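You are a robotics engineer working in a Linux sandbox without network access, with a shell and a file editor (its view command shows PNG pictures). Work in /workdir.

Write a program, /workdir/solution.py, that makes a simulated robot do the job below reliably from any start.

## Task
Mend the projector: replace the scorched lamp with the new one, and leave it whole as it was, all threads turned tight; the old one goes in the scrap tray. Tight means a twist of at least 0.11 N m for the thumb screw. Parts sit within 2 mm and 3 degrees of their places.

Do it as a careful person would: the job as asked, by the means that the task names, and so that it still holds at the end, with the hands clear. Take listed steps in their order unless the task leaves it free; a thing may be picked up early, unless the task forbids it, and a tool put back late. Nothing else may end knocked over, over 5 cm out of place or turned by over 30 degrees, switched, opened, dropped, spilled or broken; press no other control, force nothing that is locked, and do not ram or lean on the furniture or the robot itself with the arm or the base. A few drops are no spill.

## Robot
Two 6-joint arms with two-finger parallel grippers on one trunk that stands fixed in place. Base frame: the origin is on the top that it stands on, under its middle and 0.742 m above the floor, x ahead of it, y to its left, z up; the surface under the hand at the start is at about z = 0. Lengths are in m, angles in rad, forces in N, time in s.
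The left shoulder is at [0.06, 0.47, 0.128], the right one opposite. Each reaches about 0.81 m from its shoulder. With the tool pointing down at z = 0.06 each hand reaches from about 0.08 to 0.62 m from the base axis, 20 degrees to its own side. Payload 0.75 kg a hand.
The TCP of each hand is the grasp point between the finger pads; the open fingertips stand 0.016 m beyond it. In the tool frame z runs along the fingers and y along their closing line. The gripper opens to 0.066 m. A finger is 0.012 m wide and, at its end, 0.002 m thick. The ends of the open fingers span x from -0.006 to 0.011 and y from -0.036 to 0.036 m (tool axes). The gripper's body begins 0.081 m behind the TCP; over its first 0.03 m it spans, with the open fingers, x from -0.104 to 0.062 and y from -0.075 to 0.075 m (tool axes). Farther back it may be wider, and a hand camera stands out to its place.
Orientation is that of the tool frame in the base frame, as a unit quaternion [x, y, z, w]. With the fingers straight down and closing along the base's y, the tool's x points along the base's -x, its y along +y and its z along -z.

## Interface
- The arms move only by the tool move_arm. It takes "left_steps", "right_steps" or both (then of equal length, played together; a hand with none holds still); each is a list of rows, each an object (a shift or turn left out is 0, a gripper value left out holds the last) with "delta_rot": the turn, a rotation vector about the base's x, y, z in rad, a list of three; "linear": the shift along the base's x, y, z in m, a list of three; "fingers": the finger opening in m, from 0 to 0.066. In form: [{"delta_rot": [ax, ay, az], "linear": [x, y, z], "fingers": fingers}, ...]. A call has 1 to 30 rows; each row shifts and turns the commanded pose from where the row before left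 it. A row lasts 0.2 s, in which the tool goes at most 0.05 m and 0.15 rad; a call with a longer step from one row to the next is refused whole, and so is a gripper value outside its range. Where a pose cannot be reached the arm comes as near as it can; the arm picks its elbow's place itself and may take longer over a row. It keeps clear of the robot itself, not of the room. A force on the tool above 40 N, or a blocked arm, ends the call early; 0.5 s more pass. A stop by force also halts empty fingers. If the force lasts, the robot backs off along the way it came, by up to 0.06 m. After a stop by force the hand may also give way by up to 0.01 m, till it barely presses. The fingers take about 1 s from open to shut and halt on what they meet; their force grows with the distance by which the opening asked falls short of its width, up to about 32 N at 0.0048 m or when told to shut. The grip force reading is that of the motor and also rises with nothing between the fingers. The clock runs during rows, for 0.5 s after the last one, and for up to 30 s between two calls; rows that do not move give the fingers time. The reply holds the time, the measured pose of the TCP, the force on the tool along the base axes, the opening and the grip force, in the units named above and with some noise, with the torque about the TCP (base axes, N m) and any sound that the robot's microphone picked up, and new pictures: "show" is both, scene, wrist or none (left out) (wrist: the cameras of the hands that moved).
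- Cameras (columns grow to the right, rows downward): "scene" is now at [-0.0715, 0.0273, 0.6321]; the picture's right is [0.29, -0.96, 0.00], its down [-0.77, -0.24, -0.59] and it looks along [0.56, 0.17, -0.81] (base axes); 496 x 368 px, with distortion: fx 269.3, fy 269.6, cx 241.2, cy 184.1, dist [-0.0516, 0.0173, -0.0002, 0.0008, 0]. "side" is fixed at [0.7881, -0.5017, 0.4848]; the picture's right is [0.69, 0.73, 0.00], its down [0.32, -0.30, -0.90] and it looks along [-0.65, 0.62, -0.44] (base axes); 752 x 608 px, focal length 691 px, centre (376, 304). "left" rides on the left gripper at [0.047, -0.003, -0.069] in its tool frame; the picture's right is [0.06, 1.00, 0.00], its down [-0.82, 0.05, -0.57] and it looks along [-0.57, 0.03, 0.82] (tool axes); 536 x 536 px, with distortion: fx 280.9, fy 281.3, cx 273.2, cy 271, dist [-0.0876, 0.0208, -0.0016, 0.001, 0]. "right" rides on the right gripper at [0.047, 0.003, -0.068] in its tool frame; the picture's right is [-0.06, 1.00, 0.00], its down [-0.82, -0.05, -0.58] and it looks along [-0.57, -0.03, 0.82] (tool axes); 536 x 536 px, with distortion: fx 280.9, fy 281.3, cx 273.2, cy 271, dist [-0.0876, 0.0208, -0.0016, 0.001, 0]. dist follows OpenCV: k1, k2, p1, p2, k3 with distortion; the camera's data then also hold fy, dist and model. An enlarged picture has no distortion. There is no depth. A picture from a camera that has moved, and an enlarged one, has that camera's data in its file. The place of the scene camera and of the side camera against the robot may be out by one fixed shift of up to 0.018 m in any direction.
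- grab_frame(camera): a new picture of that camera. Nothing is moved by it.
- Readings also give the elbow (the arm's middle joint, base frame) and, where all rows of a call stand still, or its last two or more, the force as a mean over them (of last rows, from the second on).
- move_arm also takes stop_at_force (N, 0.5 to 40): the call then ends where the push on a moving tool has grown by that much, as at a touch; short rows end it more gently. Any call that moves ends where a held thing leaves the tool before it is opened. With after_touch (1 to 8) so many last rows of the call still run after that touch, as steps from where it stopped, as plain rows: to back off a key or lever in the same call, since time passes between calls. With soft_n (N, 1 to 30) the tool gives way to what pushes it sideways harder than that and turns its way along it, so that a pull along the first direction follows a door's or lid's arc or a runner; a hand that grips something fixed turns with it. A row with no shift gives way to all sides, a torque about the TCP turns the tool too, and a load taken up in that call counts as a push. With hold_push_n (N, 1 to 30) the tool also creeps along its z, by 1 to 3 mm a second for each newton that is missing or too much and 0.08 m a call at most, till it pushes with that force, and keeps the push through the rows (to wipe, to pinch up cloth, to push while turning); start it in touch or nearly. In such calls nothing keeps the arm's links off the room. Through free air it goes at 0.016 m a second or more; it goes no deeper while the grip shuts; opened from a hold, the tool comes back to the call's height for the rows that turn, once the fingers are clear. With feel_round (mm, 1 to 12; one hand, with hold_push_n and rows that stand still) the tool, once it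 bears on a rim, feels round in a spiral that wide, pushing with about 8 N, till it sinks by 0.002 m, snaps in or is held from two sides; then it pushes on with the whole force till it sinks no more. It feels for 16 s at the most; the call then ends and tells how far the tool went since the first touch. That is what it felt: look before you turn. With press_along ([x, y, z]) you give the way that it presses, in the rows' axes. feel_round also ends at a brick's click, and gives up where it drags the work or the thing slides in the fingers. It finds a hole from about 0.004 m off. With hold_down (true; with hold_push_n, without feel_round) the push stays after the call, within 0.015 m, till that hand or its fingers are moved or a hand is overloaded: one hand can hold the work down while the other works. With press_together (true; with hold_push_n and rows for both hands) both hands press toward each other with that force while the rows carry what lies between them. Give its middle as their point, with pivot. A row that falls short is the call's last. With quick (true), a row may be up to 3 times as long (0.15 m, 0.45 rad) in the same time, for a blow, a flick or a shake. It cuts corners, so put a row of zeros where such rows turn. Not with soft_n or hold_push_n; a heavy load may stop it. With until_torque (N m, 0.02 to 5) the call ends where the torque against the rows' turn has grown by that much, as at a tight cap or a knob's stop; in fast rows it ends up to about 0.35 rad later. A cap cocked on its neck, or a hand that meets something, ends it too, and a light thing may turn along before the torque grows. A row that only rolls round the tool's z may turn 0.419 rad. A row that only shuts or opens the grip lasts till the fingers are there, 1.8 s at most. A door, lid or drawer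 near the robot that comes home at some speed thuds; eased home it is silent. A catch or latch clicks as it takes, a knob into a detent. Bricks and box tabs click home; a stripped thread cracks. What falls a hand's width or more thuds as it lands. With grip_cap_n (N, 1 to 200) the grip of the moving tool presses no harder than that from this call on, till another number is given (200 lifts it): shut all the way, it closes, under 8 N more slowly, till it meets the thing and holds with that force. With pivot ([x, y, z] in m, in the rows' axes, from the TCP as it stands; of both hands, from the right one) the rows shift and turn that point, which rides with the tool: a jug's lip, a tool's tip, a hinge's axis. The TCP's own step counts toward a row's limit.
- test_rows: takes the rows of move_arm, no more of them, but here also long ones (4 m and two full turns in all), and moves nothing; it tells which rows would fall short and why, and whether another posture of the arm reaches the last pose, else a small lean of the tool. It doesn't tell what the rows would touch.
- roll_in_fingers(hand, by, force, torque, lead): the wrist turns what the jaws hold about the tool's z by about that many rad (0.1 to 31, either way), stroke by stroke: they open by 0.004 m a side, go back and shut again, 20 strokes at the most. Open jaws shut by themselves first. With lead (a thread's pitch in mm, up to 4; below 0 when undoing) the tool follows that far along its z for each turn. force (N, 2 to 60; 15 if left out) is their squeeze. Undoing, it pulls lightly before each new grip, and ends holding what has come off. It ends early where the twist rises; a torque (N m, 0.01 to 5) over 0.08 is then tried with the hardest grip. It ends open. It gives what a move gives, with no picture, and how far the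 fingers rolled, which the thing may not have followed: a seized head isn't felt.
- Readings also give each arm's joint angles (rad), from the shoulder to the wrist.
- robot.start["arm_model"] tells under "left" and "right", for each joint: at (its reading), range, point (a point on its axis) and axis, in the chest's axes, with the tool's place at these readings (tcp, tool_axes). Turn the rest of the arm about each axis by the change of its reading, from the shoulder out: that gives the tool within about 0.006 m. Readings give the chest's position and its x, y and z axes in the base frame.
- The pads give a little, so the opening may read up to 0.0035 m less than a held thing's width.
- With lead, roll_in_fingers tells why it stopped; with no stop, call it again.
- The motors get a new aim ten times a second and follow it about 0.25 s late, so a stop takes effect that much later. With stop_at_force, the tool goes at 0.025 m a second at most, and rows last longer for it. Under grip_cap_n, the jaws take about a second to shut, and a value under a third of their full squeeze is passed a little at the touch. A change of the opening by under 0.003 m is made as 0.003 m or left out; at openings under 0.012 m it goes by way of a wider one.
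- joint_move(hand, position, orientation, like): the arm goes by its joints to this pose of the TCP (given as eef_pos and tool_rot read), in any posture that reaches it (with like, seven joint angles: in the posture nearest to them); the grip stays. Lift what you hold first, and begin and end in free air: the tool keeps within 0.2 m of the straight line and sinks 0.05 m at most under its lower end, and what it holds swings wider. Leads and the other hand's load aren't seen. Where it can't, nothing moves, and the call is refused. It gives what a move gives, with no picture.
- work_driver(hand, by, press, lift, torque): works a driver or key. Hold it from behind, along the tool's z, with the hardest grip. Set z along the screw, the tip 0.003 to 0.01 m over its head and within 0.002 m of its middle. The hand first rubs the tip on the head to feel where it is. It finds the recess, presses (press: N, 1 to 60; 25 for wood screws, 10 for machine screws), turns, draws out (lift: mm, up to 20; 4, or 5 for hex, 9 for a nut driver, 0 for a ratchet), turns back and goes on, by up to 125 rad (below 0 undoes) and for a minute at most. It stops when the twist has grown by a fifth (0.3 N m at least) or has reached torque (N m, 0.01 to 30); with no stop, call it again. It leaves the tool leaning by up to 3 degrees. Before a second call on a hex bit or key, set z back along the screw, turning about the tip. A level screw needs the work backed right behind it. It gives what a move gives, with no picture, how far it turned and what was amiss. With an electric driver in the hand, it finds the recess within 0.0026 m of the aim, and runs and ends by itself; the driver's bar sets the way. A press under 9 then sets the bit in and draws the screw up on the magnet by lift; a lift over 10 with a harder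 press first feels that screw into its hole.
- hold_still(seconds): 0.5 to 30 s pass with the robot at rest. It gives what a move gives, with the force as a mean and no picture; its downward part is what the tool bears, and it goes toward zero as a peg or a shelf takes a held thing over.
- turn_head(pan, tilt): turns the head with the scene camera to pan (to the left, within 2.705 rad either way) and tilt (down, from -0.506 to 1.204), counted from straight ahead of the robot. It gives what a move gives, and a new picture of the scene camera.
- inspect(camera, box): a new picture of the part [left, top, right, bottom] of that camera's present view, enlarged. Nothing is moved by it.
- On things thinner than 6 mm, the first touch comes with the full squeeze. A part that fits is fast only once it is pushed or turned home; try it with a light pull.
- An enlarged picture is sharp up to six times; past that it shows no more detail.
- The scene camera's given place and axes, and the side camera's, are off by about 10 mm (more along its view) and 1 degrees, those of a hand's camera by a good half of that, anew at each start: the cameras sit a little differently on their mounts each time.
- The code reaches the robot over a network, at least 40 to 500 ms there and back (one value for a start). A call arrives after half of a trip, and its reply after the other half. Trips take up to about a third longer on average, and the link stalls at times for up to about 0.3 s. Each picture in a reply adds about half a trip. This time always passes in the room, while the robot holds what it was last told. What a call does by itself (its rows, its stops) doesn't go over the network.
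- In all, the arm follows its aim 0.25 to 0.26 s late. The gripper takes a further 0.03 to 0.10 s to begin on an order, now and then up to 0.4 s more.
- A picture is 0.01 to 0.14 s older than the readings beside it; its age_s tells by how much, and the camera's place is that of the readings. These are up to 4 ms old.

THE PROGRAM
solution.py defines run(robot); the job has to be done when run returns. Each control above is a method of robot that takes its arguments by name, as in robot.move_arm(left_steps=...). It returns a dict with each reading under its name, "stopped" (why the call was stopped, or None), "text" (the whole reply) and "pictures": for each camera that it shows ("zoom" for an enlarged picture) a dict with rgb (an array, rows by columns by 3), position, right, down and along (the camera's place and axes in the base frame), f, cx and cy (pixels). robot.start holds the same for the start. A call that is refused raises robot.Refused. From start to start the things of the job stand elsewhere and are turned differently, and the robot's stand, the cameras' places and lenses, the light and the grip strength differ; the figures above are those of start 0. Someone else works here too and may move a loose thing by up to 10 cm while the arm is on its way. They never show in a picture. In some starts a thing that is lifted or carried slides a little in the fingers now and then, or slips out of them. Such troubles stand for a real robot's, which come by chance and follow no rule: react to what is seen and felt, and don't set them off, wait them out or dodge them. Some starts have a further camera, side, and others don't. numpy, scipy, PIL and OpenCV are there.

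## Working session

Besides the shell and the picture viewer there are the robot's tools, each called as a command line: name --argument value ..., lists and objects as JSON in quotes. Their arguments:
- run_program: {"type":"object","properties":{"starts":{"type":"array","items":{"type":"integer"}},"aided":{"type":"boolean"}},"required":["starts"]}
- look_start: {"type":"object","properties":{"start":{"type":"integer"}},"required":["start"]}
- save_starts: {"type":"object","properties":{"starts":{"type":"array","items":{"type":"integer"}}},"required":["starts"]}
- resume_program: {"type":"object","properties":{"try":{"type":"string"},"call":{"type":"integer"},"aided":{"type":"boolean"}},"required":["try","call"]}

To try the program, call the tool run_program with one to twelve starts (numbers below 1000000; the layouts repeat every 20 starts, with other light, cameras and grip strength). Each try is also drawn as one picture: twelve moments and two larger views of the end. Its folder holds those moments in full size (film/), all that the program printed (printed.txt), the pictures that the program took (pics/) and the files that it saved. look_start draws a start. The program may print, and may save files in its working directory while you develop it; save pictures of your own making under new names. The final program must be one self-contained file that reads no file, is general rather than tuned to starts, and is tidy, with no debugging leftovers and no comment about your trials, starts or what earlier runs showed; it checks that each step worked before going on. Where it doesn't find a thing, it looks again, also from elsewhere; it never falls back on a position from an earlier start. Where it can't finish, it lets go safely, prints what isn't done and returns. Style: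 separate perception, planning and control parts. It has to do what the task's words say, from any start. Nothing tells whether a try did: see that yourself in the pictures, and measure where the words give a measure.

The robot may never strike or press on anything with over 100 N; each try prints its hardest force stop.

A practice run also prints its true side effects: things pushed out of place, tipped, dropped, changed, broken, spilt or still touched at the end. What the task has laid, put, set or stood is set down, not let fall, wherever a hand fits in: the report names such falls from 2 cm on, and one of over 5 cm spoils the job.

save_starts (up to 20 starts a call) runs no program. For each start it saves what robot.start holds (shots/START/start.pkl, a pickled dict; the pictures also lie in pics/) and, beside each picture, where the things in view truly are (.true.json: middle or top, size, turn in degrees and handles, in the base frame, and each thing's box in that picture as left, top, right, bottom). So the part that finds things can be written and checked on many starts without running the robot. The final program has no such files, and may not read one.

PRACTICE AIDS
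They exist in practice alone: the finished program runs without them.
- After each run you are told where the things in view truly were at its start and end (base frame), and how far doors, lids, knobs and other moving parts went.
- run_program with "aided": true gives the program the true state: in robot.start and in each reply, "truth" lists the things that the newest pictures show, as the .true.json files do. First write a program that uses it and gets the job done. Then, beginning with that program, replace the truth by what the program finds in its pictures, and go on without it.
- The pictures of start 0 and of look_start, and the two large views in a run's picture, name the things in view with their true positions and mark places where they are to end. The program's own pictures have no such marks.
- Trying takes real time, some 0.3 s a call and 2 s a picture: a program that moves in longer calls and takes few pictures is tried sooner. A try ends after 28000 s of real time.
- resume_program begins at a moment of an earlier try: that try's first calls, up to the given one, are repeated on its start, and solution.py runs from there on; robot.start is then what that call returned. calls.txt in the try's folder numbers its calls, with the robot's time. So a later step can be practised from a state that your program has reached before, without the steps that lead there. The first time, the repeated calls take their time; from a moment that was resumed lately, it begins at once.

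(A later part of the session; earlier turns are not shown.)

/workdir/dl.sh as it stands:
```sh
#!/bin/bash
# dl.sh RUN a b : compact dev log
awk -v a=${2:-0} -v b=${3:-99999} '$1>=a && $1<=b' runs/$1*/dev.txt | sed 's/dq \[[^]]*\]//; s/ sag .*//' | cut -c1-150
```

```bash
cd /workdir && ./dl.sh 061_start146 0 45 | cut -c1-260 && echo ------- && ./dl.sh 061_start149 0 70 | cut -c1-260
```

```text
   0     0   mount l 0.75 [ 2.2 -2.1 0.1][ 0.1 -0.1 -0.4]
   0     0   mount r 0.94 [ 3. -0.5 1.1][-0.1 0. -0.2]
   0     0 STEP 0 find the projector
   1     5   travel l [0.33 0.47 0.25] miss [2.1 3.3 6.3] 5s
   2     9   travel r [ 0.33 -0.47  0.25] miss [ 2.3  1.6 10. ] 4s
   3    10   detect projector True [213.  -2.1 107. ][ 0. -0. -0.5] 0.6s
   4    16   travel l [ 0.213 -0.002  0.227] miss [ 1.   8.1 15.3] 6s
   5    16   mount l 0.76 [-0. -0.  0.1][-0. -0. -0.]
   5    16   spot l projector True 0.95/316 d [ 3.6 -3.4 1.9][-0.3 2.1 -1.1]  
   5    16 STEP 1 stand the new lamp up
   6    22   travel l [0.33 0.47 0.25] miss [1.  2.9 4.7] 6s
   9    23   detect new lamp True [344. 323.9 29.6][ 67.6 -70.4 67.6] 3.3s
  10    30   travel l [0.344 0.324 0.17 ] miss [1.1 3.5 5.9] 7s
  11    30   spot l new lamp True 0.83/199 d [-3.3 0.  0.4][ 0.4 -1. -0.5]  
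  11    30  pick new lamp 0.056 lean 1 [339.3 323.8 29.8][ 67.1 -71.4 67.7]
  13    41   travel l [0.337 0.352 0.101] miss [ 1.2  0.4 10.5] 10s
  14    41   spot l new lamp True 0.77/174 d [-1.1 0.1 0.1][-0.3 -0.3 -0.1]  
  16    42   spot l new lamp True 0.78/178 d [-0.5 0. -0. ][-0.1 0.1 -0. ]  
  18    44   spot l new lamp True 0.74/163 d [0.1 0. 0.2][-0.1 -0. -0. ]  
  20    48   closed 0.056 0.0555
  20    48 >>> stand the new lamp up: the left arm has no free way to [0.33 0.4  0.08]
  22    51   travel l [0.299 0.33  0.076] miss [0.5 0.2 3.4] 2s
  23    51   spot l new lamp True 0.61/126 d [-0.6 0.6 -0.1][-0.1 0. -0.1]  
  27    57   touch True [-0.2 -0.3 -0.2][-0. -0. -0.4]
  29    61 STEP 1 stand the new lamp up
  31    70   travel l [0.302 0.302 0.17 ] miss [ 1.3  0.6 16. ] 9s
  32    70   spot l new lamp True 0.87/208 d [ 1.8 -0.4 0.4][ 0.1 -0.7 -0.1]  
  32    70  pick new lamp 0.056 lean 1 [303.2 301.2 29.6][ 68.8 -70.  69.4]
  33    74   travel l [0.305 0.329 0.101] miss [2.1 3.7 8.1] 4s
  34    74   spot l new lamp True 0.82/194 d [-1.5 -0.1 -0. ][0. 0.9 0. ]  
  36    76   spot l new lamp True 0.82/196 d [ 0.3 0. -0.3][0. 0.2 0.1]  
  38    78   spot l new lamp True 0.88/202 d [-0.5 0.1 0. ][ 0.1 -0.1 -0. ]  
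  40    81   closed 0.056 0.0555
  41    84   travel l [0.332 0.398 0.076] miss [0.8 0.3 2.6] 3s
  42    84   spot l new lamp True 0.83/189 d [0.1 0.9 0. ][-0.1 -0.2 0.3]  
-------
   0     0   mount l 0.94 [-1.6 2.1 1.3][ 0.2 -0.2 -0. ]
   0     0   mount r 0.99 [ 2.7 -3. -2.4][-0. -0.2 0. ]
   0     0 STEP 0 find the projector
   1     5   travel l [0.33 0.47 0.25] miss [3.5 4.8 8. ] 5s
   2     9   travel r [ 0.33 -0.47  0.25] miss [1.9 1.2 9.8] 4s
   3    10   detect projector True [273.7 12.2 107. ][0. 0. 0.4] 1.1s
   4    17   travel l [0.263 0.036 0.224] miss [ 4.8  9.8 19.3] 6s
   5    17   spot l projector True 0.83/299 d [ 0.1 -16.1  2.9][ 1.1 -1.5 -1.4]  
   5    17 STEP 1 stand the new lamp up
   6    23   travel l [0.33 0.47 0.25] miss [1.  3.4 6.1] 6s
  15    24   detect new lamp False  15.7s
  24    42   detect new lamp False  15.0s
  34    60   detect new lamp False  13.6s
  43    76   detect new lamp False  11.8s
  43    76 >>> stand the new lamp up: the new lamp is nowhere to be seen
  43    76 STEP 1 stand the new lamp up
  52    90   detect new lamp False  11.6s
  61   104   detect new lamp False  12.2s
```

```bash
cd /workdir && wc -l src/*.py && cat src/g_job.py
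```

```text
   76 src/a_head.py
  330 src/b_fit.py
  112 src/c_shapes.py
  202 src/d_find.py
  339 src/e_plan.py
  276 src/f_arm.py
  679 src/g_job.py
 2014 total


# ----------------------------------------------------------------------------------------------
# The workplace: where things are, kept up to date by looking
# ----------------------------------------------------------------------------------------------

class Thing:
    """A rigid thing. Its pose is kept against its base: an arm, another thing, or None for the table."""

    def __init__(self, name, shape, points=None, blocks=None):
        self.name, self.shape, self.points = name, shape, points
        self.blocks = (blocks or shape).bare()
        self.base = self.local = None
        self.set_down = False                     # whether a hand has laid it where it is
        self.barred = []                          # grasps that the hand did not get to where it lies now
        self.seen_by = self.seen_from = None      # the arm whose camera saw it last, and that arm's joints then

    @property
    def known(self):
        return self.local is not None and (not isinstance(self.base, Thing) or self.base.known)

    @property
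    def pose(self):
        return self.local if self.base is None else self.base.pose @ self.local

    def put(self, where, base=None):
        self.base, self.local = base, where if base is None else inv(base.pose) @ where
        self.seen_by = None

    def slack(self, arm):
        """How far it may seem to have shifted and turned since it was last seen, if nothing has moved it."""
        if self.base is arm:
            return np.repeat([0.002, 0.02], 3)
        if self.seen_by is not arm:
            return FLAT
        swing = min(np.linalg.norm(arm.joints - self.seen_from), 2.0)
        return np.repeat([0.001 + 0.012 * swing, 0.005 + 0.02 * swing], 3)


class Workplace:
    """The robot's parts and the job's things."""

    def __init__(self, robot):
        self.left, self.right = self.arms = Arm(robot, "left"), Arm(robot, "right")
        self.head = Head(robot)
        self.stand = stand([arm.kinematics.shoulder for arm in self.arms])
        self.leeway = 0.0         # how far a hand may enter the leaflet's room, to fetch a lamp that lies in it
        self.projector = Thing("projector", PROJECTOR_CLOSE_UP, blocks=CASE_BLOCKS)
        self.tray = Thing("tray", TRAY, blocks=TRAY_WALLS)
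        self.cover = Thing("cover", COVER, COVER_POINTS)
        self.new_lamp = Thing("new lamp", NEW_LAMP, LAMP_POINTS)
        self.old_lamp = Thing("old lamp", OLD_LAMP, LAMP_POINTS)
        self.screws = {side: Thing(f"{name} screw", SCREW) for side, name in ((1, "left"), (-1, "right"))}
        for side, screw in self.screws.items():
            screw.base, screw.local = self.cover, hanging(side)
        self.cover.base, self.cover.local = self.projector, np.eye(4)
        self.old_lamp.base, self.old_lamp.local = self.projector, shift(z=LAMP_HOME)
        self.things = [self.projector, self.tray, self.cover, self.new_lamp, self.old_lamp, *self.screws.values()]

    def blocks(self, *left_out):
        """What may hide a thing from a camera."""
        return Shape(*[thing.blocks.placed(thing.pose) for thing in self.things if thing.known and thing not in left_out])

    def view_of(self, arm, picture, thing):
        """A hand's view of a thing. Masked too are its load's rim, and a lamp's dark foot over the dark bay."""
        lies_on = [self.projector] if thing is self.cover and thing.pose[2, 3] > TOP / 2 else []
        hiding = self.blocks(thing, *lies_on)
        if arm.load not in (None, thing, thing.base):
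            hiding = Shape(hiding, arm.load.blocks.bare(0.002).placed(arm.load.pose))
        if thing is arm.load and thing.points is LAMP_POINTS and over_case(self.projector.pose, thing.pose[:3, 3]):
            hiding = Shape(hiding, LAMP_FOOT.placed(thing.pose))
        return arm.view(picture, hiding)

    def obstacles(self, arm, *left_out, room=0.0):
        """What an arm has to keep clear of, with that much more room round the robot's stand."""
        carried = [thing for thing in self.things if arm.load is not None and arm.load in (thing, thing.base)]
        fixed = surroundings(self.projector.pose, self.leeway) if self.projector.known else Shape()
        others = [other.links() for other in self.arms if other is not arm]
        return Shape(TABLE, self.stand.bare(room), fixed, self.blocks(self.projector, *carried, *left_out), *others)

    def on_projector(self, thing):
        """A thing's pose in the projector's frame."""
        return inv(self.projector.pose) @ thing.pose

    def lies_at(self, thing, place, distance, angle):
        """Whether a thing is about at a pose in the projector's frame."""
        miss = gap(place, self.on_projector(thing))
        return np.linalg.norm(miss[:3]) < distance and np.linalg.norm(miss[3:]) < angle

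    def rest(self, arm):
        """Take an empty hand out of the way."""
        goal = shift(0.33, arm.kinematics.shoulder[1], 0.25) @ turn(Y * np.pi)
        if arm.load is None and np.any(arm.miss(goal) > 0.1):
            arm.travel(goal, self.obstacles(arm))

    def detect(self, thing, view, closer):
        """Search a whole view for a thing; tells whether it is there."""
        if thing is self.projector:
            where = find_projector(view)
        elif thing is self.tray:
            where = find_tray(view)
        elif thing is self.cover:
            where = find_cover(view, closer, self.projector.pose, thing.pose)
        else:
            where = find_lamp_in_bay(view, closer, self.projector.pose, thing.shape)
            if where is None:
                where = find_lamp(view, closer, self.projector.pose, thing.shape)
        if where is not None:
            self.lay(thing, where)
            thing.barred.clear()
        return where is not None

    def lay(self, thing, where):
        """Note that a loose thing lies at a pose."""
        on_top = thing is not self.projector and over_case(self.projector.pose, where[:3, 3]) and where[2, 3] > TOP / 2
        thing.put(where, self.projector if on_top else None)

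    def survey(self, thing):
        """Find a thing with the head's camera."""
        for arm in self.arms:
            self.rest(arm)
        masked = [thing] + [other for other in self.things if thing in (other.base, getattr(other.base, "base", None))]
        robot = Shape(self.stand, *[arm.links() for arm in self.arms])
        if not any(self.detect(thing, view, self.head.zoom) for view in self.head.views(Shape(robot, self.blocks(*masked)))):
            raise Trouble(f"the {thing.name} is nowhere to be seen")

    def spot(self, arm, picture, thing, reach=0.015):
        """Fit a thing in a hand's picture near its known place; tells whether it is there."""
        view = self.view_of(arm, picture, thing)
        fit = track(view, thing.shape, thing.pose, reach, thing.slack(arm))
        if thing.points is LAMP_POINTS and thing.base is None:
            fit = right_way_round(view, thing.shape, fit, 1.15)
        if not fit.good(0.45):
            return False
        if thing is self.projector:
            if fit.count < 140 and fit.firmness < 0.5 and np.linalg.norm(gap(thing.pose, fit.pose)[3:]) > 0.035:
                return False      # a glimpse is too little to believe that it has turned
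            thing.put(arm.learn(fit, levelled(thing.pose, TOP), (0.0015, 0.008, 0.008, 0.02)))
        elif thing is self.tray:
            thing.put(grounded(view, fit.pose, 0.0))
        elif thing.base is None:
            height = lamp_height(upward_axis(fit.pose)) if thing.points is LAMP_POINTS else 0.0
            thing.put(arm.learn(fit, levelled(fit.pose, height), (0.003, 0.015, 0.015, 1.0)))
        else:
            thing.put(fit.pose, thing.base)
        thing.seen_by, thing.seen_from = arm, arm.joints
        return True

    def glance(self, arm, *things, reach=0.015):
        """Look at things with a hand's camera, and at the projector if one of them is on it.

        Gives the picture and the things that were not made out.
        """
        picture = arm.picture()
        if self.projector not in things and any(thing.base is self.projector for thing in things):
            self.spot(arm, picture, self.projector, reach)
        return picture, [thing for thing in things if not self.spot(arm, picture, thing, reach)]

    def sight(self, arm, *things, reach=0.015):
        """Look at things that have to be near their known places."""
        picture, missing = self.glance(arm, *things, reach=reach)
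        if missing:
            raise Trouble(f"the {missing[0].name} is not where it should be")
        return picture

    def visit(self, arm, thing, point=(0, 0, 0)):
        """Bring an empty hand over a point of a thing and look; search for the thing if it is not at its last place.

        Gives the picture.
        """
        for attempt in range(4):
            if not thing.known or attempt == 2:
                self.survey(thing)
            if thing.base is None:
                self.lay(thing, thing.pose)
            top = apply(thing.pose, point)
            top[2] = max(top[2] + 0.02, 0.07 if thing.base is None else 0.12)
            lookout = arm.planner.lookout(top, arm.opening, self.obstacles(arm))
            if lookout is None:
                continue
            arm.travel(lookout, self.obstacles(arm))
            picture = arm.picture()
            arm.calibrate(picture)
            if thing.base is self.projector and not self.spot(arm, picture, self.projector, 0.04):
                self.survey(self.projector)
            elif self.spot(arm, picture, thing, 0.04):
                return picture
            elif not self.detect(thing, arm.view(picture, self.blocks(thing, *self.screws.values())), lambda view, *_: view):
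                self.survey(thing)
        raise Trouble(f"the {arm.name} hand gets no good look at the {thing.name}")

    def spot_screw(self, arm, picture, side):
        """Fit a screw in its hole of the cover, however it rests there."""
        screw = self.screws[side]
        fit = search([self.view_of(arm, picture, screw)], SCREW, screw_rests(self.cover.pose, side),
                     [0.0015, 0.0015, 0.003, 0.05, 0.05, 0.001], 0, keep=5)
        if not fit.good(0.4, 8):
            raise Trouble(f"the {screw.name} is not in the cover")
        seen = inv(self.cover.pose) @ fit.pose
        screw.local = pose(upended(seen[:3, 2])[:3, :3].T, seen[:3, 3])
        return screw

    def screw_height(self, arm, side):
        """Look at a screw that stands in its insert; gives the height of its top over the projector's."""
        screw, picture = self.screws[side], self.sight(arm, self.projector)
        insert = self.projector.pose @ shift(0, side * SCREW_Y)
        fit = search([self.view_of(arm, picture, screw)], SCREW, [insert @ shift(z=z) for z in (-0.002, 0.0005, 0.003)],
                     [0.0003, 0.0003, 0.004, 0.01, 0.01, 0.001], 0)
        if not fit.good(0.5, 12):
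            raise Trouble(f"the {screw.name} does not stand in its insert")
        screw.put(fit.pose, self.cover)
        return (inv(insert) @ fit.pose)[2, 3] + SCREW_NECK


# ----------------------------------------------------------------------------------------------
# Control: picking things up and setting them down
# ----------------------------------------------------------------------------------------------

class Handling(Workplace):
    """The moves that all steps share."""

    def choose(self, arm):
        """Make room for an arm to work."""
        self.rest(self.right if arm is self.left else self.left)
        return arm

    def nearer_arm(self, thing):
        return self.choose(min(self.arms, key=lambda arm: np.linalg.norm(arm.kinematics.shoulder - thing.pose[:3, 3])))

    def come_to(self, arm, thing, grasp, look):
        """Bring the open fingers round a thing step by step, with a look before each step."""
        planned = thing.pose
        arm.open(grasp.opening)
        arm.travel(planned @ grasp.pose @ shift(z=-0.045), self.obstacles(arm))
        for back, within in ((0.035, arm.ROUGH), (0.02, arm.ROUGH), (0.0, arm.FINE)):
            look()
            if np.linalg.norm(gap(planned, thing.pose) * [1, 1, 1, 0.07, 0.07, 0.07]) > 0.022:
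                raise Trouble(f"the {thing.name} has been moved")
            arm.settle(thing.pose @ grasp.pose @ shift(z=-back), within)

    def pick(self, arm, thing, grasp):
        thing.barred.append(grasp)
        self.come_to(arm, thing, grasp, lambda: self.sight(arm, thing, reach=0.02))
        thing.barred.clear()
        arm.close(grasp.width)
        thing.put(thing.pose, arm)
        arm.load, thing.set_down = thing, False

    def release(self, arm):
        """Let the load go where it rests, and draw the hand back."""
        thing = arm.load
        arm.ease()
        arm.open(min(0.066, arm.opening + 0.017))
        self.lay(thing, thing.pose)
        thing.set_down = True
        arm.draw_back(0.04)

    def carry(self, arm, place):
        """Bring the load to a pose."""
        arm.travel(place @ inv(arm.load.local), self.obstacles(arm))

    def set_down(self, arm, place):
        """Lower the load from just over a place till it rests there, and let go."""
        arm.settle(shift(z=0.012) @ place @ inv(arm.load.local), arm.ROUGH)
        if not arm.touch_down(place @ inv(arm.load.local)):
            raise Trouble(f"the {arm.load.name} finds nothing to rest on")
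        self.release(arm)

    def off_target(self, arm, place, points):
        """Look how far some points of the load are from a place on the projector, sideways and in height."""
        self.sight(arm, arm.load, self.projector)
        off = apply(self.on_projector(arm.load), points) - apply(place, points)
        return np.hypot(off[:, 0], off[:, 1]).max(), np.abs(off[:, 2]).max()

    def aim(self, arm, place, points, within, tries=6):
        """Steer the load by eye till some of its points are sideways as near to a place on the projector as asked.

        Gives the miss that is left.
        """
        for attempt in range(tries + 1):
            sideways, height = self.off_target(arm, place, points)
            if attempt == tries or (sideways < within * (1 + 0.1 * attempt) and height < 0.003):
                return sideways
            goal = self.projector.pose @ place @ inv(arm.load.local)
            if attempt % 2:
                arm.move(shift(z=0.005) @ goal)
            arm.move(goal, 0.004)

    def tab_grasp(self, arm):
        grasp = bay_grasp(arm.planner, self.projector.pose, (0, 0, 0.013), 0.075, arm.side, 16)
        if grasp is None:
            raise Trouble(f"the {arm.name} hand does not reach the bay")
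        return grasp

    def lamp_planner(self, arm, lamp, room=0.0):
        obstacles = self.obstacles(arm, lamp, room=room)
        spots = free_spots(arm.kinematics.shoulder, Shape(obstacles, surroundings(self.projector.pose)))
< truncated lines 306-342 >
...self):
        for arm in self.arms:
            self.rest(arm)

    # The screws

    def screw_arm(self, side):
        """The arm nearer to a screw, with its hand open over it."""
        arm = self.nearer_arm(self.screws[side])
        arm.open(0.036)
        self.straighten_screw(arm, side)
        arm.travel(self.over_screw(arm, side, 0.05), self.obstacles(arm))
        return arm

    def over_screw(self, arm, side, height):
        """The hand's pose upright over a screw's insert, turned as it is now."""
        return self.projector.pose @ shift(0, side * SCREW_Y, height) @ pose(levelled(self.on_projector(arm), 0)[:3, :3])

    def wind_back(self, arm, side, sense):
        """Turn the open hand back for a stroke in that sense; gives the screw's height."""
        if not arm.roll(-sense * arm.room_to_roll(-sense), until_torque=0.15):
            raise Trouble("a finger catches beside the screw")
        return self.screw_height(arm, side)

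    def grip_screw(self, arm, side, height, squeeze):
        if self.on_projector(arm)[2, 3] > height + 0.015:
            arm.settle(self.over_screw(arm, side, height + 0.022), arm.ROUGH)
            self.sight(arm, self.projector)
        arm.settle(self.over_screw(arm, side, height + 0.005), arm.FINE)
        arm.centre()
        arm.close(SCREW_HEAD, squeeze)

    def leave_screw(self, arm):
        arm.ease()
        arm.open(0.036)
        arm.draw_back(0.03)

    def undo_screw(self, side):
        """Turn a screw out till it rises no more; it stays in the cover."""
        arm = self.screw_arm(side)
        heights, squeeze = [], 20
        for _ in range(16):
            heights.append(self.wind_back(arm, side, -1))
            stalled = len(heights) > 2 and heights[-1] - heights[-3] < 0.6 * MM
            if stalled and heights[-1] > 0.024:
                return self.leave_screw(arm)
            squeeze = 200 if stalled else squeeze
            self.grip_screw(arm, side, heights[-1], squeeze)
            if heights[-1] > 0.0238:
                arm.push(-2 * Z)      # keeps the screw on its thread as it comes free
            arm.roll(-arm.room_to_roll(-1))
            arm.ease()
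            arm.open(0.036)
        raise Trouble("the screw does not come loose")

    def pull_tight(self, arm, twist):
        """Turn a gripped screw on in small steps till it resists with a twist; tells whether it does."""
        readings = []
        while len(readings) < 14 and sum(readings[-3:]) / 3 < twist:
            arm.roll(0.05)
            readings.append(arm.twist)
        arm.roll(-0.03)
        return sum(readings[-3:]) / 3 >= twist

    def tighten_screw(self, side):
        """Run a screw in till its head bears, then pull it tight; slipping fingers take a new grip."""
        arm = self.screw_arm(side)
        bears, twists = False, chain(self.TIGHT, repeat(self.TIGHT[-1]))
        for _ in range(20):
            height = self.wind_back(arm, side, 1)
            low = height < SCREW_HOME + 0.0015
            self.grip_screw(arm, side, height, 200 if low else 15)
            if bears and low:
                if self.pull_tight(arm, next(twists)):
                    return self.leave_screw(arm)
                bears = False
            else:
                if not low:
                    arm.push(-2 * Z)
                bears = not arm.roll(arm.room_to_roll(1), 0.15 if low else 0.41, until_torque=0.1)
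            arm.centre()
            arm.open(0.036)
        raise Trouble("the screw does not get tight")

    def straighten_screw(self, arm, side):
        """Look at a screw and, if it has tipped in its hole, grip it and swing it upright."""
        cover, upright = self.cover, shift(z=0.004) @ hanging(side)
        for _ in range(4):
            screw = self.spot_screw(arm, self.visit(arm, cover, side * 0.6 * SCREW_Y * Y), side)
            if angle_between(screw.local[:3, 2], Z) < 0.25:
                return
            grasp = arm.planner.easiest(screw_grasps(screw.local), [screw.pose, cover.pose @ upright],
                                        self.obstacles(arm, screw))
            if grasp is None:
                break
            self.come_to(arm, screw, grasp, lambda: self.sight(arm, cover))
            arm.close(SCREW_HEAD, 15)
            arm.move(cover.pose @ upright @ inv(screw.pose) @ arm.pose, 0.003)
            if self.cover_seated():
                arm.push(-3 * Z)
            self.leave_screw(arm)
        raise Trouble(f"the {self.screws[side].name} does not get upright")

    # The cover

    def cover_seated(self):
        return self.lies_at(self.cover, np.eye(4), 0.003, 0.04)

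    def cover_parked(self):
        """Whether the cover lies safely across the projector's corner with both screws hanging free."""
        case, cover = self.projector.pose, self.cover.pose
        return (self.lies_at(self.cover, self.PARKING, 0.02, 0.2) and over_case(case, cover[:3, 3], -0.014)
                and not any(over_case(case, tip, 0.005) for tip in apply(cover, SCREW_TIPS)))

    def pick_cover(self, arm):
        grasp = bay_grasp(arm.planner, self.projector.pose, (0, 0.011, 0.014), 0.03, arm.side, 8)
        if grasp is None:
            raise Trouble(f"the {arm.name} hand does not reach the cover")
        self.pick(arm, self.cover, grasp)

    def lift_cover(self, arm):
        """Lift the held cover till its screws hang clear of the projector."""
        goal = shift(z=max(0.0, 0.022 - self.on_projector(self.cover)[2, 3])) @ arm.pose
        arm.move(goal, 0.005)
        if arm.miss(goal)[1] > 0.012:
            raise Trouble("the cover does not come off")
        for side, screw in self.screws.items():
            screw.local = hanging(side)

    def park_cover(self, arm):
        """Lay the held cover across the projector's corner, where its screws hang free and so stay upright."""
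        self.lift_cover(arm)
        self.carry(arm, shift(z=0.02) @ self.projector.pose @ self.PARKING)
        self.glance(arm, self.cover, self.projector)
        self.set_down(arm, self.projector.pose @ self.PARKING)

    def open_bay(self):
        """See to it that the cover is parked."""
        arm = self.choose(self.left)
        for _ in range(3):
            self.visit(arm, self.cover)
            if self.cover_parked():
                return
            self.pick_cover(arm)
            self.park_cover(arm)
        raise Trouble("the cover does not stay where it is put")

    def meet_inserts(self, arm):
        """Bring the tips of the held cover's screws just into the mouths of their inserts."""
        mouths = shift(z=SCREW_HANG)
        for _ in range(6):
            if self.aim(arm, shift(z=0.004) @ mouths, SCREW_TIPS, 0.001) < 0.002:
                for lead in (0.0, 0.001, 0.002, 0.003):
                    if self.on_projector(self.cover)[2, 3] > SCREW_HANG + 0.001:
                        arm.move(self.projector.pose @ shift(z=-lead) @ mouths @ inv(self.cover.local), 0.002, True)
                sideways, height = self.off_target(arm, mouths, SCREW_TIPS)
                if sideways < 0.002 and height < 0.003:
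                    return
            arm.move(shift(z=0.008) @ arm.pose, 0.003)
        raise Trouble("the screws do not find their inserts")

    def close_bay(self):
        """Set the cover's screws into their inserts and let it settle down along them.

        The hand cannot yield as the free cover does, so pushed all the way they would jam and spring out.
        """
        arm, cover = self.choose(self.left), self.cover
        self.visit(arm, cover)
        if self.cover_seated():
            return
        if not self.cover_parked():
            self.open_bay()
        for side in self.screws:
            self.straighten_screw(arm, side)
        self.pick_cover(arm)
        self.lift_cover(arm)
        self.carry(arm, shift(z=0.022) @ self.projector.pose)
        self.meet_inserts(arm)
        self.release(arm)
        self.lay(cover, self.projector.pose)
        self.visit(arm, cover)
        if not self.cover_seated():
            raise Trouble("the cover does not sit in its place")

    # The lamps

    def in_bay(self, lamp):
        return self.lies_at(lamp, shift(z=LAMP_HOME + 0.025), 0.035, 0.1) and np.hypot(*self.on_projector(lamp)[:2, 3]) < 0.006

    def scrap_old_lamp(self):
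        arm, lamp = self.choose(self.right), self.old_lamp
        self.visit(arm, self.tray)
        self.visit(arm, lamp)
        if self.in_bay(lamp):
            self.pick(arm, lamp, self.tab_grasp(arm))
            seated = arm.pose
            for force in range(4, 40, 4):
                arm.push(force * Z)
                if arm.pose[2, 3] > seated[2, 3] + 0.003:
                    break
            arm.move(shift(z=0.067 - self.on_projector(lamp)[2, 3]) @ arm.pose, 0.005)
        else:
            grasps = self.lamp_planner(arm, lamp).picks(lamp.pose)
            if self.in_tray(lamp) and (lamp.set_down or not grasps):
                return
            if not grasps:
                raise Trouble("the old lamp cannot be gripped where it lies")
            self.pick(arm, lamp, grasps[0])
        self.lay_in_tray(arm)
        self.sight(arm, lamp)
        if not self.in_tray(lamp):
            raise Trouble("the old lamp is not in the tray")

    def in_tray(self, lamp):
        return np.all(np.abs(apply(inv(self.tray.pose) @ lamp.pose, LAMP_BOX.mean(0))) < [0.05, 0.065, 0.06])

    def lay_in_tray(self, arm):
        lamp = self.old_lamp
        for _ in range(3):
            spot = self.tray.pose[:3, 3] + TRAY_FLOOR * Z
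            place = self.lamp_planner(arm, lamp).put_away(lamp.pose, lamp.local, arm.opening + 0.017, [spot])
            if place is None:
                raise Trouble("the hand has no room in the tray")
            self.carry(arm, shift(z=0.045) @ place)
            _, missing = self.glance(arm, lamp, self.tray, reach=0.03)
            if self.tray in missing:
                self.survey(self.tray)
            offset = self.tray.pose[:3, 3] + TRAY_FLOOR * Z - spot
            if np.linalg.norm(offset) < 0.03:
                return self.set_down(arm, pose(at=offset) @ place)
        raise Trouble("the tray does not stay in its place")

    def lay_on_table(self, arm):
        lamp = arm.load
        planner = self.lamp_planner(arm, lamp)
        place = planner.put_away(lamp.pose, lamp.local, arm.opening + 0.017, planner.spots)
        if place is None:
            raise Trouble(f"there is no room for the {lamp.name}")
        self.carry(arm, shift(z=0.02) @ place)
        self.glance(arm, lamp)
        self.set_down(arm, place)

    def stand_new_lamp(self):
        """Get the new lamp upright, turned so that its tab can be taken for the bay."""
        arm, lamp = self.choose(self.left), self.new_lamp
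        for _ in range(5):
            self.visit(arm, lamp)
            for room, leeway in self.MARGINS:
                self.leeway = leeway
                planner = self.lamp_planner(arm, lamp, room)
                if self.in_bay(lamp) or planner.ready(lamp.pose):
                    return
                move = planner.next_move(lamp.pose)
                if move is not None:
                    break
            else:
                raise Trouble("the new lamp cannot be gripped where it lies")
            grasp, place = move
            self.pick(arm, lamp, grasp)
            self.carry(arm, shift(z=0.02) @ place)
            self.glance(arm, lamp)
            self.set_down(arm, place)
        raise Trouble("the new lamp does not stand")

    def enter_bay(self, arm):
        """Lower the held lamp's foot into the bay."""
        lamp, height = arm.load, lamp_height(Z)
        mouth = shift(0, arm.side * 0.001, height)     # a leaning hand swings the foot away as it goes down
        self.carry(arm, self.projector.pose @ shift(z=0.016) @ mouth)
        for _ in range(4):
            self.aim(arm, shift(z=0.005) @ mouth, LAMP_POINTS[LAMP_POINTS[:, 2] == -height], 0.001)
            if arm.lower(self.projector.pose @ shift(z=-0.011) @ mouth @ inv(lamp.local)):
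                return
            arm.move(shift(z=0.012) @ arm.pose)
        raise Trouble("the new lamp catches at the bay's rim")

    def fit_new_lamp(self):
        arm, lamp = self.choose(self.left), self.new_lamp
        self.stand_new_lamp()
        self.pick(arm, lamp, self.tab_grasp(arm))
        if not self.in_bay(lamp):
            self.enter_bay(arm)
        for height in (0.015, LAMP_HOME + 0.005):
            if self.on_projector(lamp)[2, 3] > height:
                self.glance(arm, lamp, self.projector)
                if not arm.lower(self.projector.pose @ shift(z=height) @ inv(lamp.local)):
                    raise Trouble("the new lamp catches in the bay")
        arm.heard = ""
        for force in range(4, 40, 4):
            if not arm.push(-force * Z) or "snap" in arm.heard:
                break
        snapped = "snap" in arm.heard
        self.release(arm)
        self.sight(arm, lamp)
        if not self.lies_at(lamp, shift(z=LAMP_HOME), 0.004 if snapped else 0.0015, 0.06):
            raise Trouble("the new lamp has not gone home")

    # Mishaps

    def recover(self):
        """Put down what the hands hold, open them and lift them."""
        for arm in self.arms:
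            arm.ease()
            if arm.load is self.cover:
                self.park_cover(arm)
            elif arm.load is self.old_lamp:
                self.lay_in_tray(arm)
            elif arm.load is self.new_lamp:
                self.lay_on_table(arm)
            elif arm.pose[2, 3] < 0.2:
                arm.open(min(0.066, max(arm.opening + 0.008, 0.028)))
                arm.draw_back(0.035)

    def let_go(self):
        """Lower any load till it rests, and take the hands clear."""
        for arm in self.arms:
            if arm.load is not None:
                if not arm.touch_down(arm.pose, arm.pose[2, 3]):
                    raise Trouble(f"the {arm.load.name} finds nothing to rest on")
                self.release(arm)
        self.clear_hands()


def attempt(job, refused, name, step, tries=5):
    """Do a step, recovering and beginning it again after mishaps; tells whether it got done."""
    for k in range(tries):
        try:
            if k:
                job.recover()
            step()
            return True
        except (Trouble, refused) as trouble:
            print(f"{name}: {trouble}")
    return False


def run(robot):
    job = Job(robot)
    steps = job.steps()
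    for k, (name, step) in enumerate(steps):
        if not attempt(job, robot.Refused, name, step):
            attempt(job, robot.Refused, "put things down", job.recover, 1)
            attempt(job, robot.Refused, "let go", job.let_go, 1)
            print("Not done:", "; ".join(name for name, _ in steps[k:]))
            return
    print("The projector is mended.")
```

```bash
cd /workdir && ./dl.sh 061_start149 60 110 | cut -c1-200; cat runs/061_start149/printed.txt | head -20; ls runs/061_start149 runs/061_start149/film; sed -n 300,345p src/g_job.py
```

```text
  61   104   detect new lamp False  12.2s
  71   118   detect new lamp False  13.3s
  74   134   detect new lamp True [352.8 284.6 29.6][-49.9 -79.6 -49.9] 2.2s
  75   140   travel l [0.353 0.285 0.17 ] miss [ 1.4  1.2 15.2] 6s
  76   140   spot l new lamp True 0.75/227 d [7.3 6.6 1.2][ 0.2 -0.8 -0. ]  
  76   140  pick new lamp 0.0415 lean 40 [358.8 291.7 30.3][-49.7 -80. -50.5]
  79   150   travel l [0.337 0.336 0.069] miss [ 5.9  1.  26.7] 8s
  80   150   spot l new lamp True 0.71/222 d [-2.8 3.8 -2.9][ 0. -0.3 0.8]  
  85   154   spot l new lamp True 0.67/213 d [-0.4 0.5 -0.5][ 0.3 -0.  0.1]  
  87   156   spot l new lamp True 0.62/176 d [-0.3 -0.7 -0. ][-0.3 0. -0.1]  
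  89   159   closed 0.0415 0.0415
  90   166   travel l [0.333 0.394 0.095] miss [ 12.8   6.1 113.8] 7s
  91   166   spot l new lamp True 0.62/149 d [ 0.  0.5 -0.2][0.1 0.3 0.1]  
  96   172   touch True [-0.4 1.1 -2.5][ 0.5 -0. -0. ]
  99   182   travel l [0.33  0.399 0.173] miss [ 2.5  1.7 23.2] 7s
 100   182   mount l 0.95 [-0.1 -0.1 0.2][-0. 0. -0.]
 100   182   spot l new lamp True 0.92/311 d [-0.4 2.5 2.7][-0. -0.3 1.1]  
 100   182 STEP 2 undo the left screw
 102   188   travel l [0.272 0.027 0.227] miss [ 2.3  7.6 15. ] 4s
 103   188   spot l cover True 1.00/349 d [ 0.2 0.1 -0.8][-0.3 -0.3 -0.1]  local [ 0.2 0.1 -0.8][-0.3 -0.3 -0.1]
 103   188   spot screw 1 0.85/22 [ 0.3 -0.5 -1.1][-0.9 -0.5 0. ]
 104   191   travel l [0.27  0.048 0.157] miss [2.4 2.6 5.2] 3s
 106   193   screw 1 20.53
[43] stand the new lamp up: the new lamp is nowhere to be seen
[598] The projector is mended.
[598] END t 934 cpu 126
runs/061_start149:
calls.txt
dev.txt
film
film.png
fit_0085_newlamp.jpg
fit_0087_newlamp.jpg
fit_0091_newlamp.jpg
fit_0288_projector.jpg
fit_0302_oldlamp.jpg
fit_0305_oldlamp.jpg
fit_0307_oldlamp.jpg
fit_0309_oldlamp.jpg
fit_0374_newlamp.jpg
fits.pkl
log.pkl
pics
printed.txt
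solution.py
state_0_0.pkl
state_10_596.pkl
state_1_43.pkl
state_1_5.pkl
state_2_100.pkl
state_3_186.pkl
state_4_272.pkl
state_5_296.pkl
state_6_328.pkl
state_7_374.pkl
state_8_407.pkl
state_9_503.pkl

runs/061_start149/film:
00_0s.png
01_29s.png
02_66s.png
03_104s.png
04_150s.png
05_216s.png
06_334s.png
07_461s.png
08_583s.png
09_686s.png
10_805s.png
11_934s.png

# ----------------------------------------------------------------------------------------------
# The job
# ----------------------------------------------------------------------------------------------

class Job(Handling):
    """The steps of the repair. Each one looks first, so that it can be begun again after a mishap."""

    PARKING = shift(CASE[0] * MM, CASE[3] * MM, LIP) @ turn(-Z * np.pi / 4) @ shift(0.037)
    # Room round the robot's stand and leeway toward the leaflet with which a lamp is fetched, the safest first.
    MARGINS = [(0.028, 0.0), (0.014, 0.0), (0.0, 0.0), (0.014, 0.025), (0.014, 0.05), (0.014, 0.1), (-0.012, 0.0)]
    TIGHT = (0.21, 0.19, 0.17)     # twists to reach, grip by grip: well over 0.11 N m, since their reading is rough

    def steps(self):
        return [("find the projector", self.find_projector),
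                ("stand the new lamp up", self.stand_new_lamp),
                ("undo the left screw", lambda: self.undo_screw(1)),
                ("undo the right screw", lambda: self.undo_screw(-1)),
                ("take the cover off", self.open_bay),
                ("put the old lamp in the tray", self.scrap_old_lamp),
                ("put the new lamp in", self.fit_new_lamp),
                ("put the cover back", self.close_bay),
                ("tighten the left screw", lambda: self.tighten_screw(1)),
                ("tighten the right screw", lambda: self.tighten_screw(-1)),
                ("take the hands clear", self.clear_hands)]

    def find_projector(self):
        self.survey(self.projector)
        from_afar = self.projector.pose
        self.visit(self.left, self.projector)
        error = gap(from_afar, self.projector.pose)[:3]
        if np.linalg.norm(error) < 0.045:
            self.head.error = pose(at=error)

    def clear_hands(self):
        for arm in self.arms:
            self.rest(arm)

    # The screws

    def screw_arm(self, side):
        """The arm nearer to a screw, with its hand open over it."""
        arm = self.nearer_arm(self.screws[side])
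        arm.open(0.036)
        self.straighten_screw(arm, side)
        arm.travel(self.over_screw(arm, side, 0.05), self.obstacles(arm))
```

```bash
cd /workdir && cat src/d_find.py; grep -n "class Head" -A45 src/f_arm.py
```

```text
# ----------------------------------------------------------------------------------------------
# Perception: finding things whose place is not known yet
# ----------------------------------------------------------------------------------------------

LOOSE = np.array([0.03, 0.03, 0.03, 0.1, 0.1, 0.1])     # slack of a fit that may move freely
FLAT = np.array([0.02, 0.02, 0.02, 0.05, 0.05, 0.05])   # slack of a fit near a resting pose


def hand_camera_mount(picture, nominal, opening):
    """The camera's true pose in the tool frame, from how the fingers lie in its picture."""
    def across(view, guess, shift_px):
        return pose(at=guess[:3, 3] + view.camera[:3, :2] @ (shift_px / picture.focal * 0.09))

    guesses = [pose(at=nominal[:3, 2] * depth) for depth in np.arange(-0.021, 0.0211, 0.003)]
    fit = search([View(picture, nominal)], finger_edges(opening), guesses, [0.008, 0.005, 0.008, 0.007, 0.007, 0.007],
                 30, across, prior=np.eye(4))
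    return inv(fit.pose) @ nominal, fit


def peaks(view, level, score, size, least=0.3):
    """Places on a level plane where a patch of that size outscores its surroundings, best first."""
    cell = 0.005
    grid = np.stack(np.meshgrid(np.arange(-0.2, 0.65, cell), np.arange(-0.7, 0.75, cell), [level]), -1)[:, :, 0]
    points = apply(inv(view.camera), grid)
    pixels = view.picture.project(points)
    seen = view.picture.inside(pixels) & (points[..., 2] > 0.6 * np.hypot(points[..., 0], points[..., 1]))
    seen[seen] = ~view.obstacles.hides(grid[seen], view.camera[:3, 3])
    if not seen.any():
        return []
    channels = [view.picture.sample(channel, pixels, 1.0) for channel in CHANNELS]
    values = np.where(seen, score(channels, np.median(channels[LIGHT][seen])), 0).astype(np.float32)
    contrast = ndimage.gaussian_filter(values, 0.3 * size / cell) - 0.7 * ndimage.gaussian_filter(values, size / cell)
    found = (contrast == ndimage.maximum_filter(contrast, int(size / cell))) & (contrast > least)
    return list(grid[found][np.argsort(-contrast[found])])


def is_yellow(channels, usual):
    return channels[YELLOW] > 0.45 * channels[LIGHT] + 10


def is_red(channels, usual):
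    return channels[RED] > 0.6 * channels[LIGHT] + 10


def is_dark(channels, usual):
    dark = (channels[LIGHT] < 0.5 * usual) & ~is_red(channels, usual)
    return dark + 2.0 * (channels[GREEN] > 0.8 * channels[LIGHT] + 15)


def is_bluish(channels, usual):
    blueness = channels[BLUE] / (channels[LIGHT] + 0.1)
    white = np.median(blueness[channels[LIGHT] >= np.percentile(channels[LIGHT], 98)])
    return (blueness > 1.015 * white) & (channels[LIGHT] < usual) & (channels[LIGHT] > 0.35 * usual)


def spun(at, rots, count, span=2 * np.pi):
    """Poses at a place: each of the orientations, turned about the upright in count steps."""
    return [pose(at=at) @ turn(Z * span * k / count) @ rot for rot in rots for k in range(count)]


def rummage(view, shape, guesses, reach):
    """The best fit from guesses that may be reach metres off sideways."""
    scale = view.scale(guesses[0][:3, 3])
    blur = float(np.clip(np.round(0.005 * scale) / 2, 1, 4))
    return search([view], shape, guesses, FLAT, reach * scale, slid, 5, blur)


def shortlist(view, shape, guesses, reach):
    """The likeliest of many rough guesses, slid into place on a blurred picture and each turned a little either way."""
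    scale = view.scale(guesses[0][:3, 3])
    best = ranked(view, shape, guesses, reach * scale, slid, max(1.0, float(np.round(0.004 * scale))))[:24]
    return [moved(guess, np.r_[0, 0, 0, 0, 0, yaw]) for guess in best for yaw in (-0.09, 0, 0.09)]


def track(view, shape, where, reach, slack=FLAT):
    """The fit of a thing that is expected within reach of a pose."""
    near = refine([view], shape, where, slack)
    if near.good(0.8) and near.firmness > 0.5:
        return near
    guesses = [moved(where, np.r_[0, 0, rise, 0, 0, yaw]) for rise in (0, -0.006, 0.006) for yaw in (0, -0.08, 0.08)]
    far = rummage(view, shape, guesses, reach)
    return far if far.merit > 1.1 * near.merit else near


def best_of(fits, count):
    """The first fit that is clearly right, else the best one on which that many edge points agree, else None."""
    best = None
    for fit in fits:
        if fit.good(0.45, count) and (best is None or fit.merit > best.merit):
            best = fit
        if fit.good(0.6, count) and fit.firmness > 0.3:
            break
    return best


def lamp_height(up):
    """Height of a resting lamp's frame over its support, if its own axis up points upward."""
    return -np.min(LAMP_BOX @ up)


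def lamp_rest(up):
    """The pose of a lamp that rests with its own axis up pointing upward, its body's middle over the origin."""
    rest = shift(z=lamp_height(up)) @ upended(up)
    return shift(*-apply(rest, LAMP_BOX.mean(0))[:2]) @ rest


def hanging(side):
    """The pose of a screw that sits right down in its hole, in the cover's frame."""
    return shift(0, side * SCREW_Y, SCREW_HOME - SCREW_NECK)


def screw_rests(cover, side):
    """Poses of a screw in a hole of the cover: upright at several heights, or tipped to any side."""
    hole = cover @ shift(0, side * SCREW_Y, 0.0027)
    tipped = [turn(X * 0.54) @ shift(z=0.002)]
    return [hole @ shift(z=z) for z in (-0.0047, 0, 0.0053)] + [hole @ rest for rest in spun((0, 0, 0), tipped, 16)]


def upward_axis(thing):
    """The thing's own axis that points most nearly upward."""
    return max([X, -X, Y, -Y, Z, -Z], key=lambda axis: (thing[:3, :3] @ axis)[2])


def levelled(where, height):
    """A pose with its small tilt taken out, at that height."""
    rot = upended(where[:3, :3] @ upward_axis(where))[:3, :3] @ where[:3, :3]
    return pose(rot, np.r_[where[:2, 3], height])


def grounded(view, where, height):
    """A pose seen from afar, levelled and moved along its line of sight to that height."""
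    return pose(levelled(where, height)[:3, :3], view.on_level(view.pixels(where[:3, 3]), height)[0])


def over_case(projector, point, margin=0.0):
    """Whether a point lies over the projector."""
    x, y, _ = apply(inv(projector), point) / MM
    return CASE[0] - margin / MM < x < CASE[1] + margin / MM and CASE[2] - margin / MM < y < CASE[3] + margin / MM


def spots_on_supports(view, projector, rise, score, size):
    """Likely places of a thing of that height on the projector or the table, at the height of the support."""
    on_top = [spot for spot in peaks(view, TOP + rise, score, size, 0.15) if over_case(projector, spot, 0.02)]
    on_table = [spot for spot in peaks(view, rise, score, size, 0.15) if not over_case(projector, spot, -0.02)]
    return [spot - rise * Z for spot in on_table[:5] + on_top[:3]]


def find_projector(view):
    """The projector's pose in a view, or None."""
    fit = best_of((rummage(view, PROJECTOR, spun(spot, [shift(-0.07)], 48), 0.02)
                   for spot in peaks(view, TOP, is_yellow, 0.05, 0.15)[:5]), 150)
    return fit and grounded(view, fit.pose, TOP)


def find_tray(view):
    """The tray's pose in a view, or None."""
    fit = best_of((rummage(view, TRAY, spun(spot * [1, 1, 0], [np.eye(4)], 18, np.pi), 0.05)
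                   for spot in peaks(view, 0.015, is_red, 0.12, 0.15)[:3]), 50)
    return fit and grounded(view, fit.pose, 0.0)


def find_cover(view, closer, projector, before):
    """The cover's pose in a view, or None; as both its ends look alike, it is taken to have turned little."""
    nearby = before[:3, 3] * [1, 1, 0] + rectangle(-35, 35, -35, 35, 0) * MM
    spots = spots_on_supports(view, projector, LIP, is_bluish, 0.09)
    spots += [spot + TOP * Z * over_case(projector, spot) for spot in nearby]
    fit = best_of((rummage(closer(view, spot, 0.11), COVER, spun(spot + LIP * Z, [np.eye(4)], 24, np.pi), 0.04)
                   for spot in spots), 100)
    if fit is None:
        return None
    where = fit.pose @ turn(Z * np.pi * (fit.pose[:3, 0] @ before[:3, 0] < 0))
    return grounded(view, where, LIP + TOP * (where[2, 3] > TOP / 2))


def right_way_round(view, shape, fit, lead=1.0):
    """A lamp's fit, or its twin turned about the tab if that leads by a factor; the outline alone suits both."""
    twin = refine([view], shape, fit.pose @ turn(Z * np.pi), FLAT)
    return twin if twin.merit > lead * fit.merit else fit


def find_lamp(view, closer, projector, shape):
    """The pose of a lamp that rests on the table or the projector, or None; closer gives a better view round a point."""
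    def fit_at(spot):
        near = closer(view, spot + 0.035 * Z, 0.095)
        guesses = shortlist(near, shape, spun(spot, rests, 24), 0.055)
        return right_way_round(near, shape, rummage(near, shape, guesses, 0.016))

    rests = [lamp_rest(up) for up in (X, Z, -X, Y, -Y)]
    fit = best_of(map(fit_at, spots_on_supports(view, projector, 0.035, is_dark, 0.07)), 150)
    if fit is None:
        return None
    height = lamp_height(upward_axis(fit.pose))
    return grounded(view, fit.pose, height + TOP * (fit.pose[2, 3] - height > TOP / 2))


def find_lamp_in_bay(view, closer, projector, shape):
    """The pose of a lamp at any depth in the bay, or None."""
    guesses = [projector @ shift(z=z) for z in np.arange(LAMP_HOME, 0.06, 0.003)]
    fit = best_of([rummage(closer(view, projector[:3, 3], 0.095), shape, guesses, 0.02)], 120)
    return fit and fit.pose
255:class Head:
256-    """The head with the scene camera."""
257-
258-    GLANCES = [(0.15, 1.1), (0.8, 1.15), (-0.6, 1.15), (0.3, 0.8)]
259-
260-    def __init__(self, robot):
261-        self.robot = robot
262-        self.error = np.eye(4)        # takes the camera's reported pose to its true one
263-
264-    def views(self, obstacles):
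265-        for pan, tilt in self.GLANCES:
266-            picture = Picture(self.robot.turn_head(pan=pan, tilt=tilt)["pictures"]["scene"])
267-            yield View(picture, self.error @ picture.reported, obstacles)
268-
269-    def zoom(self, view, point, radius):
270-        """An enlarged view round a point of the present one."""
271-        size = np.array([view.picture.width, view.picture.height])
272-        half = radius * view.scale(point) * size / size[1]
273-        middle = np.clip(view.pixels(point), half, size - half)
274-        reply = self.robot.inspect(camera="scene", box=np.r_[middle - half, middle + half].astype(int).tolist())
275-        picture = Picture(reply["pictures"]["zoom"])
276-        return View(picture, self.error @ picture.reported, view.obstacles)
```

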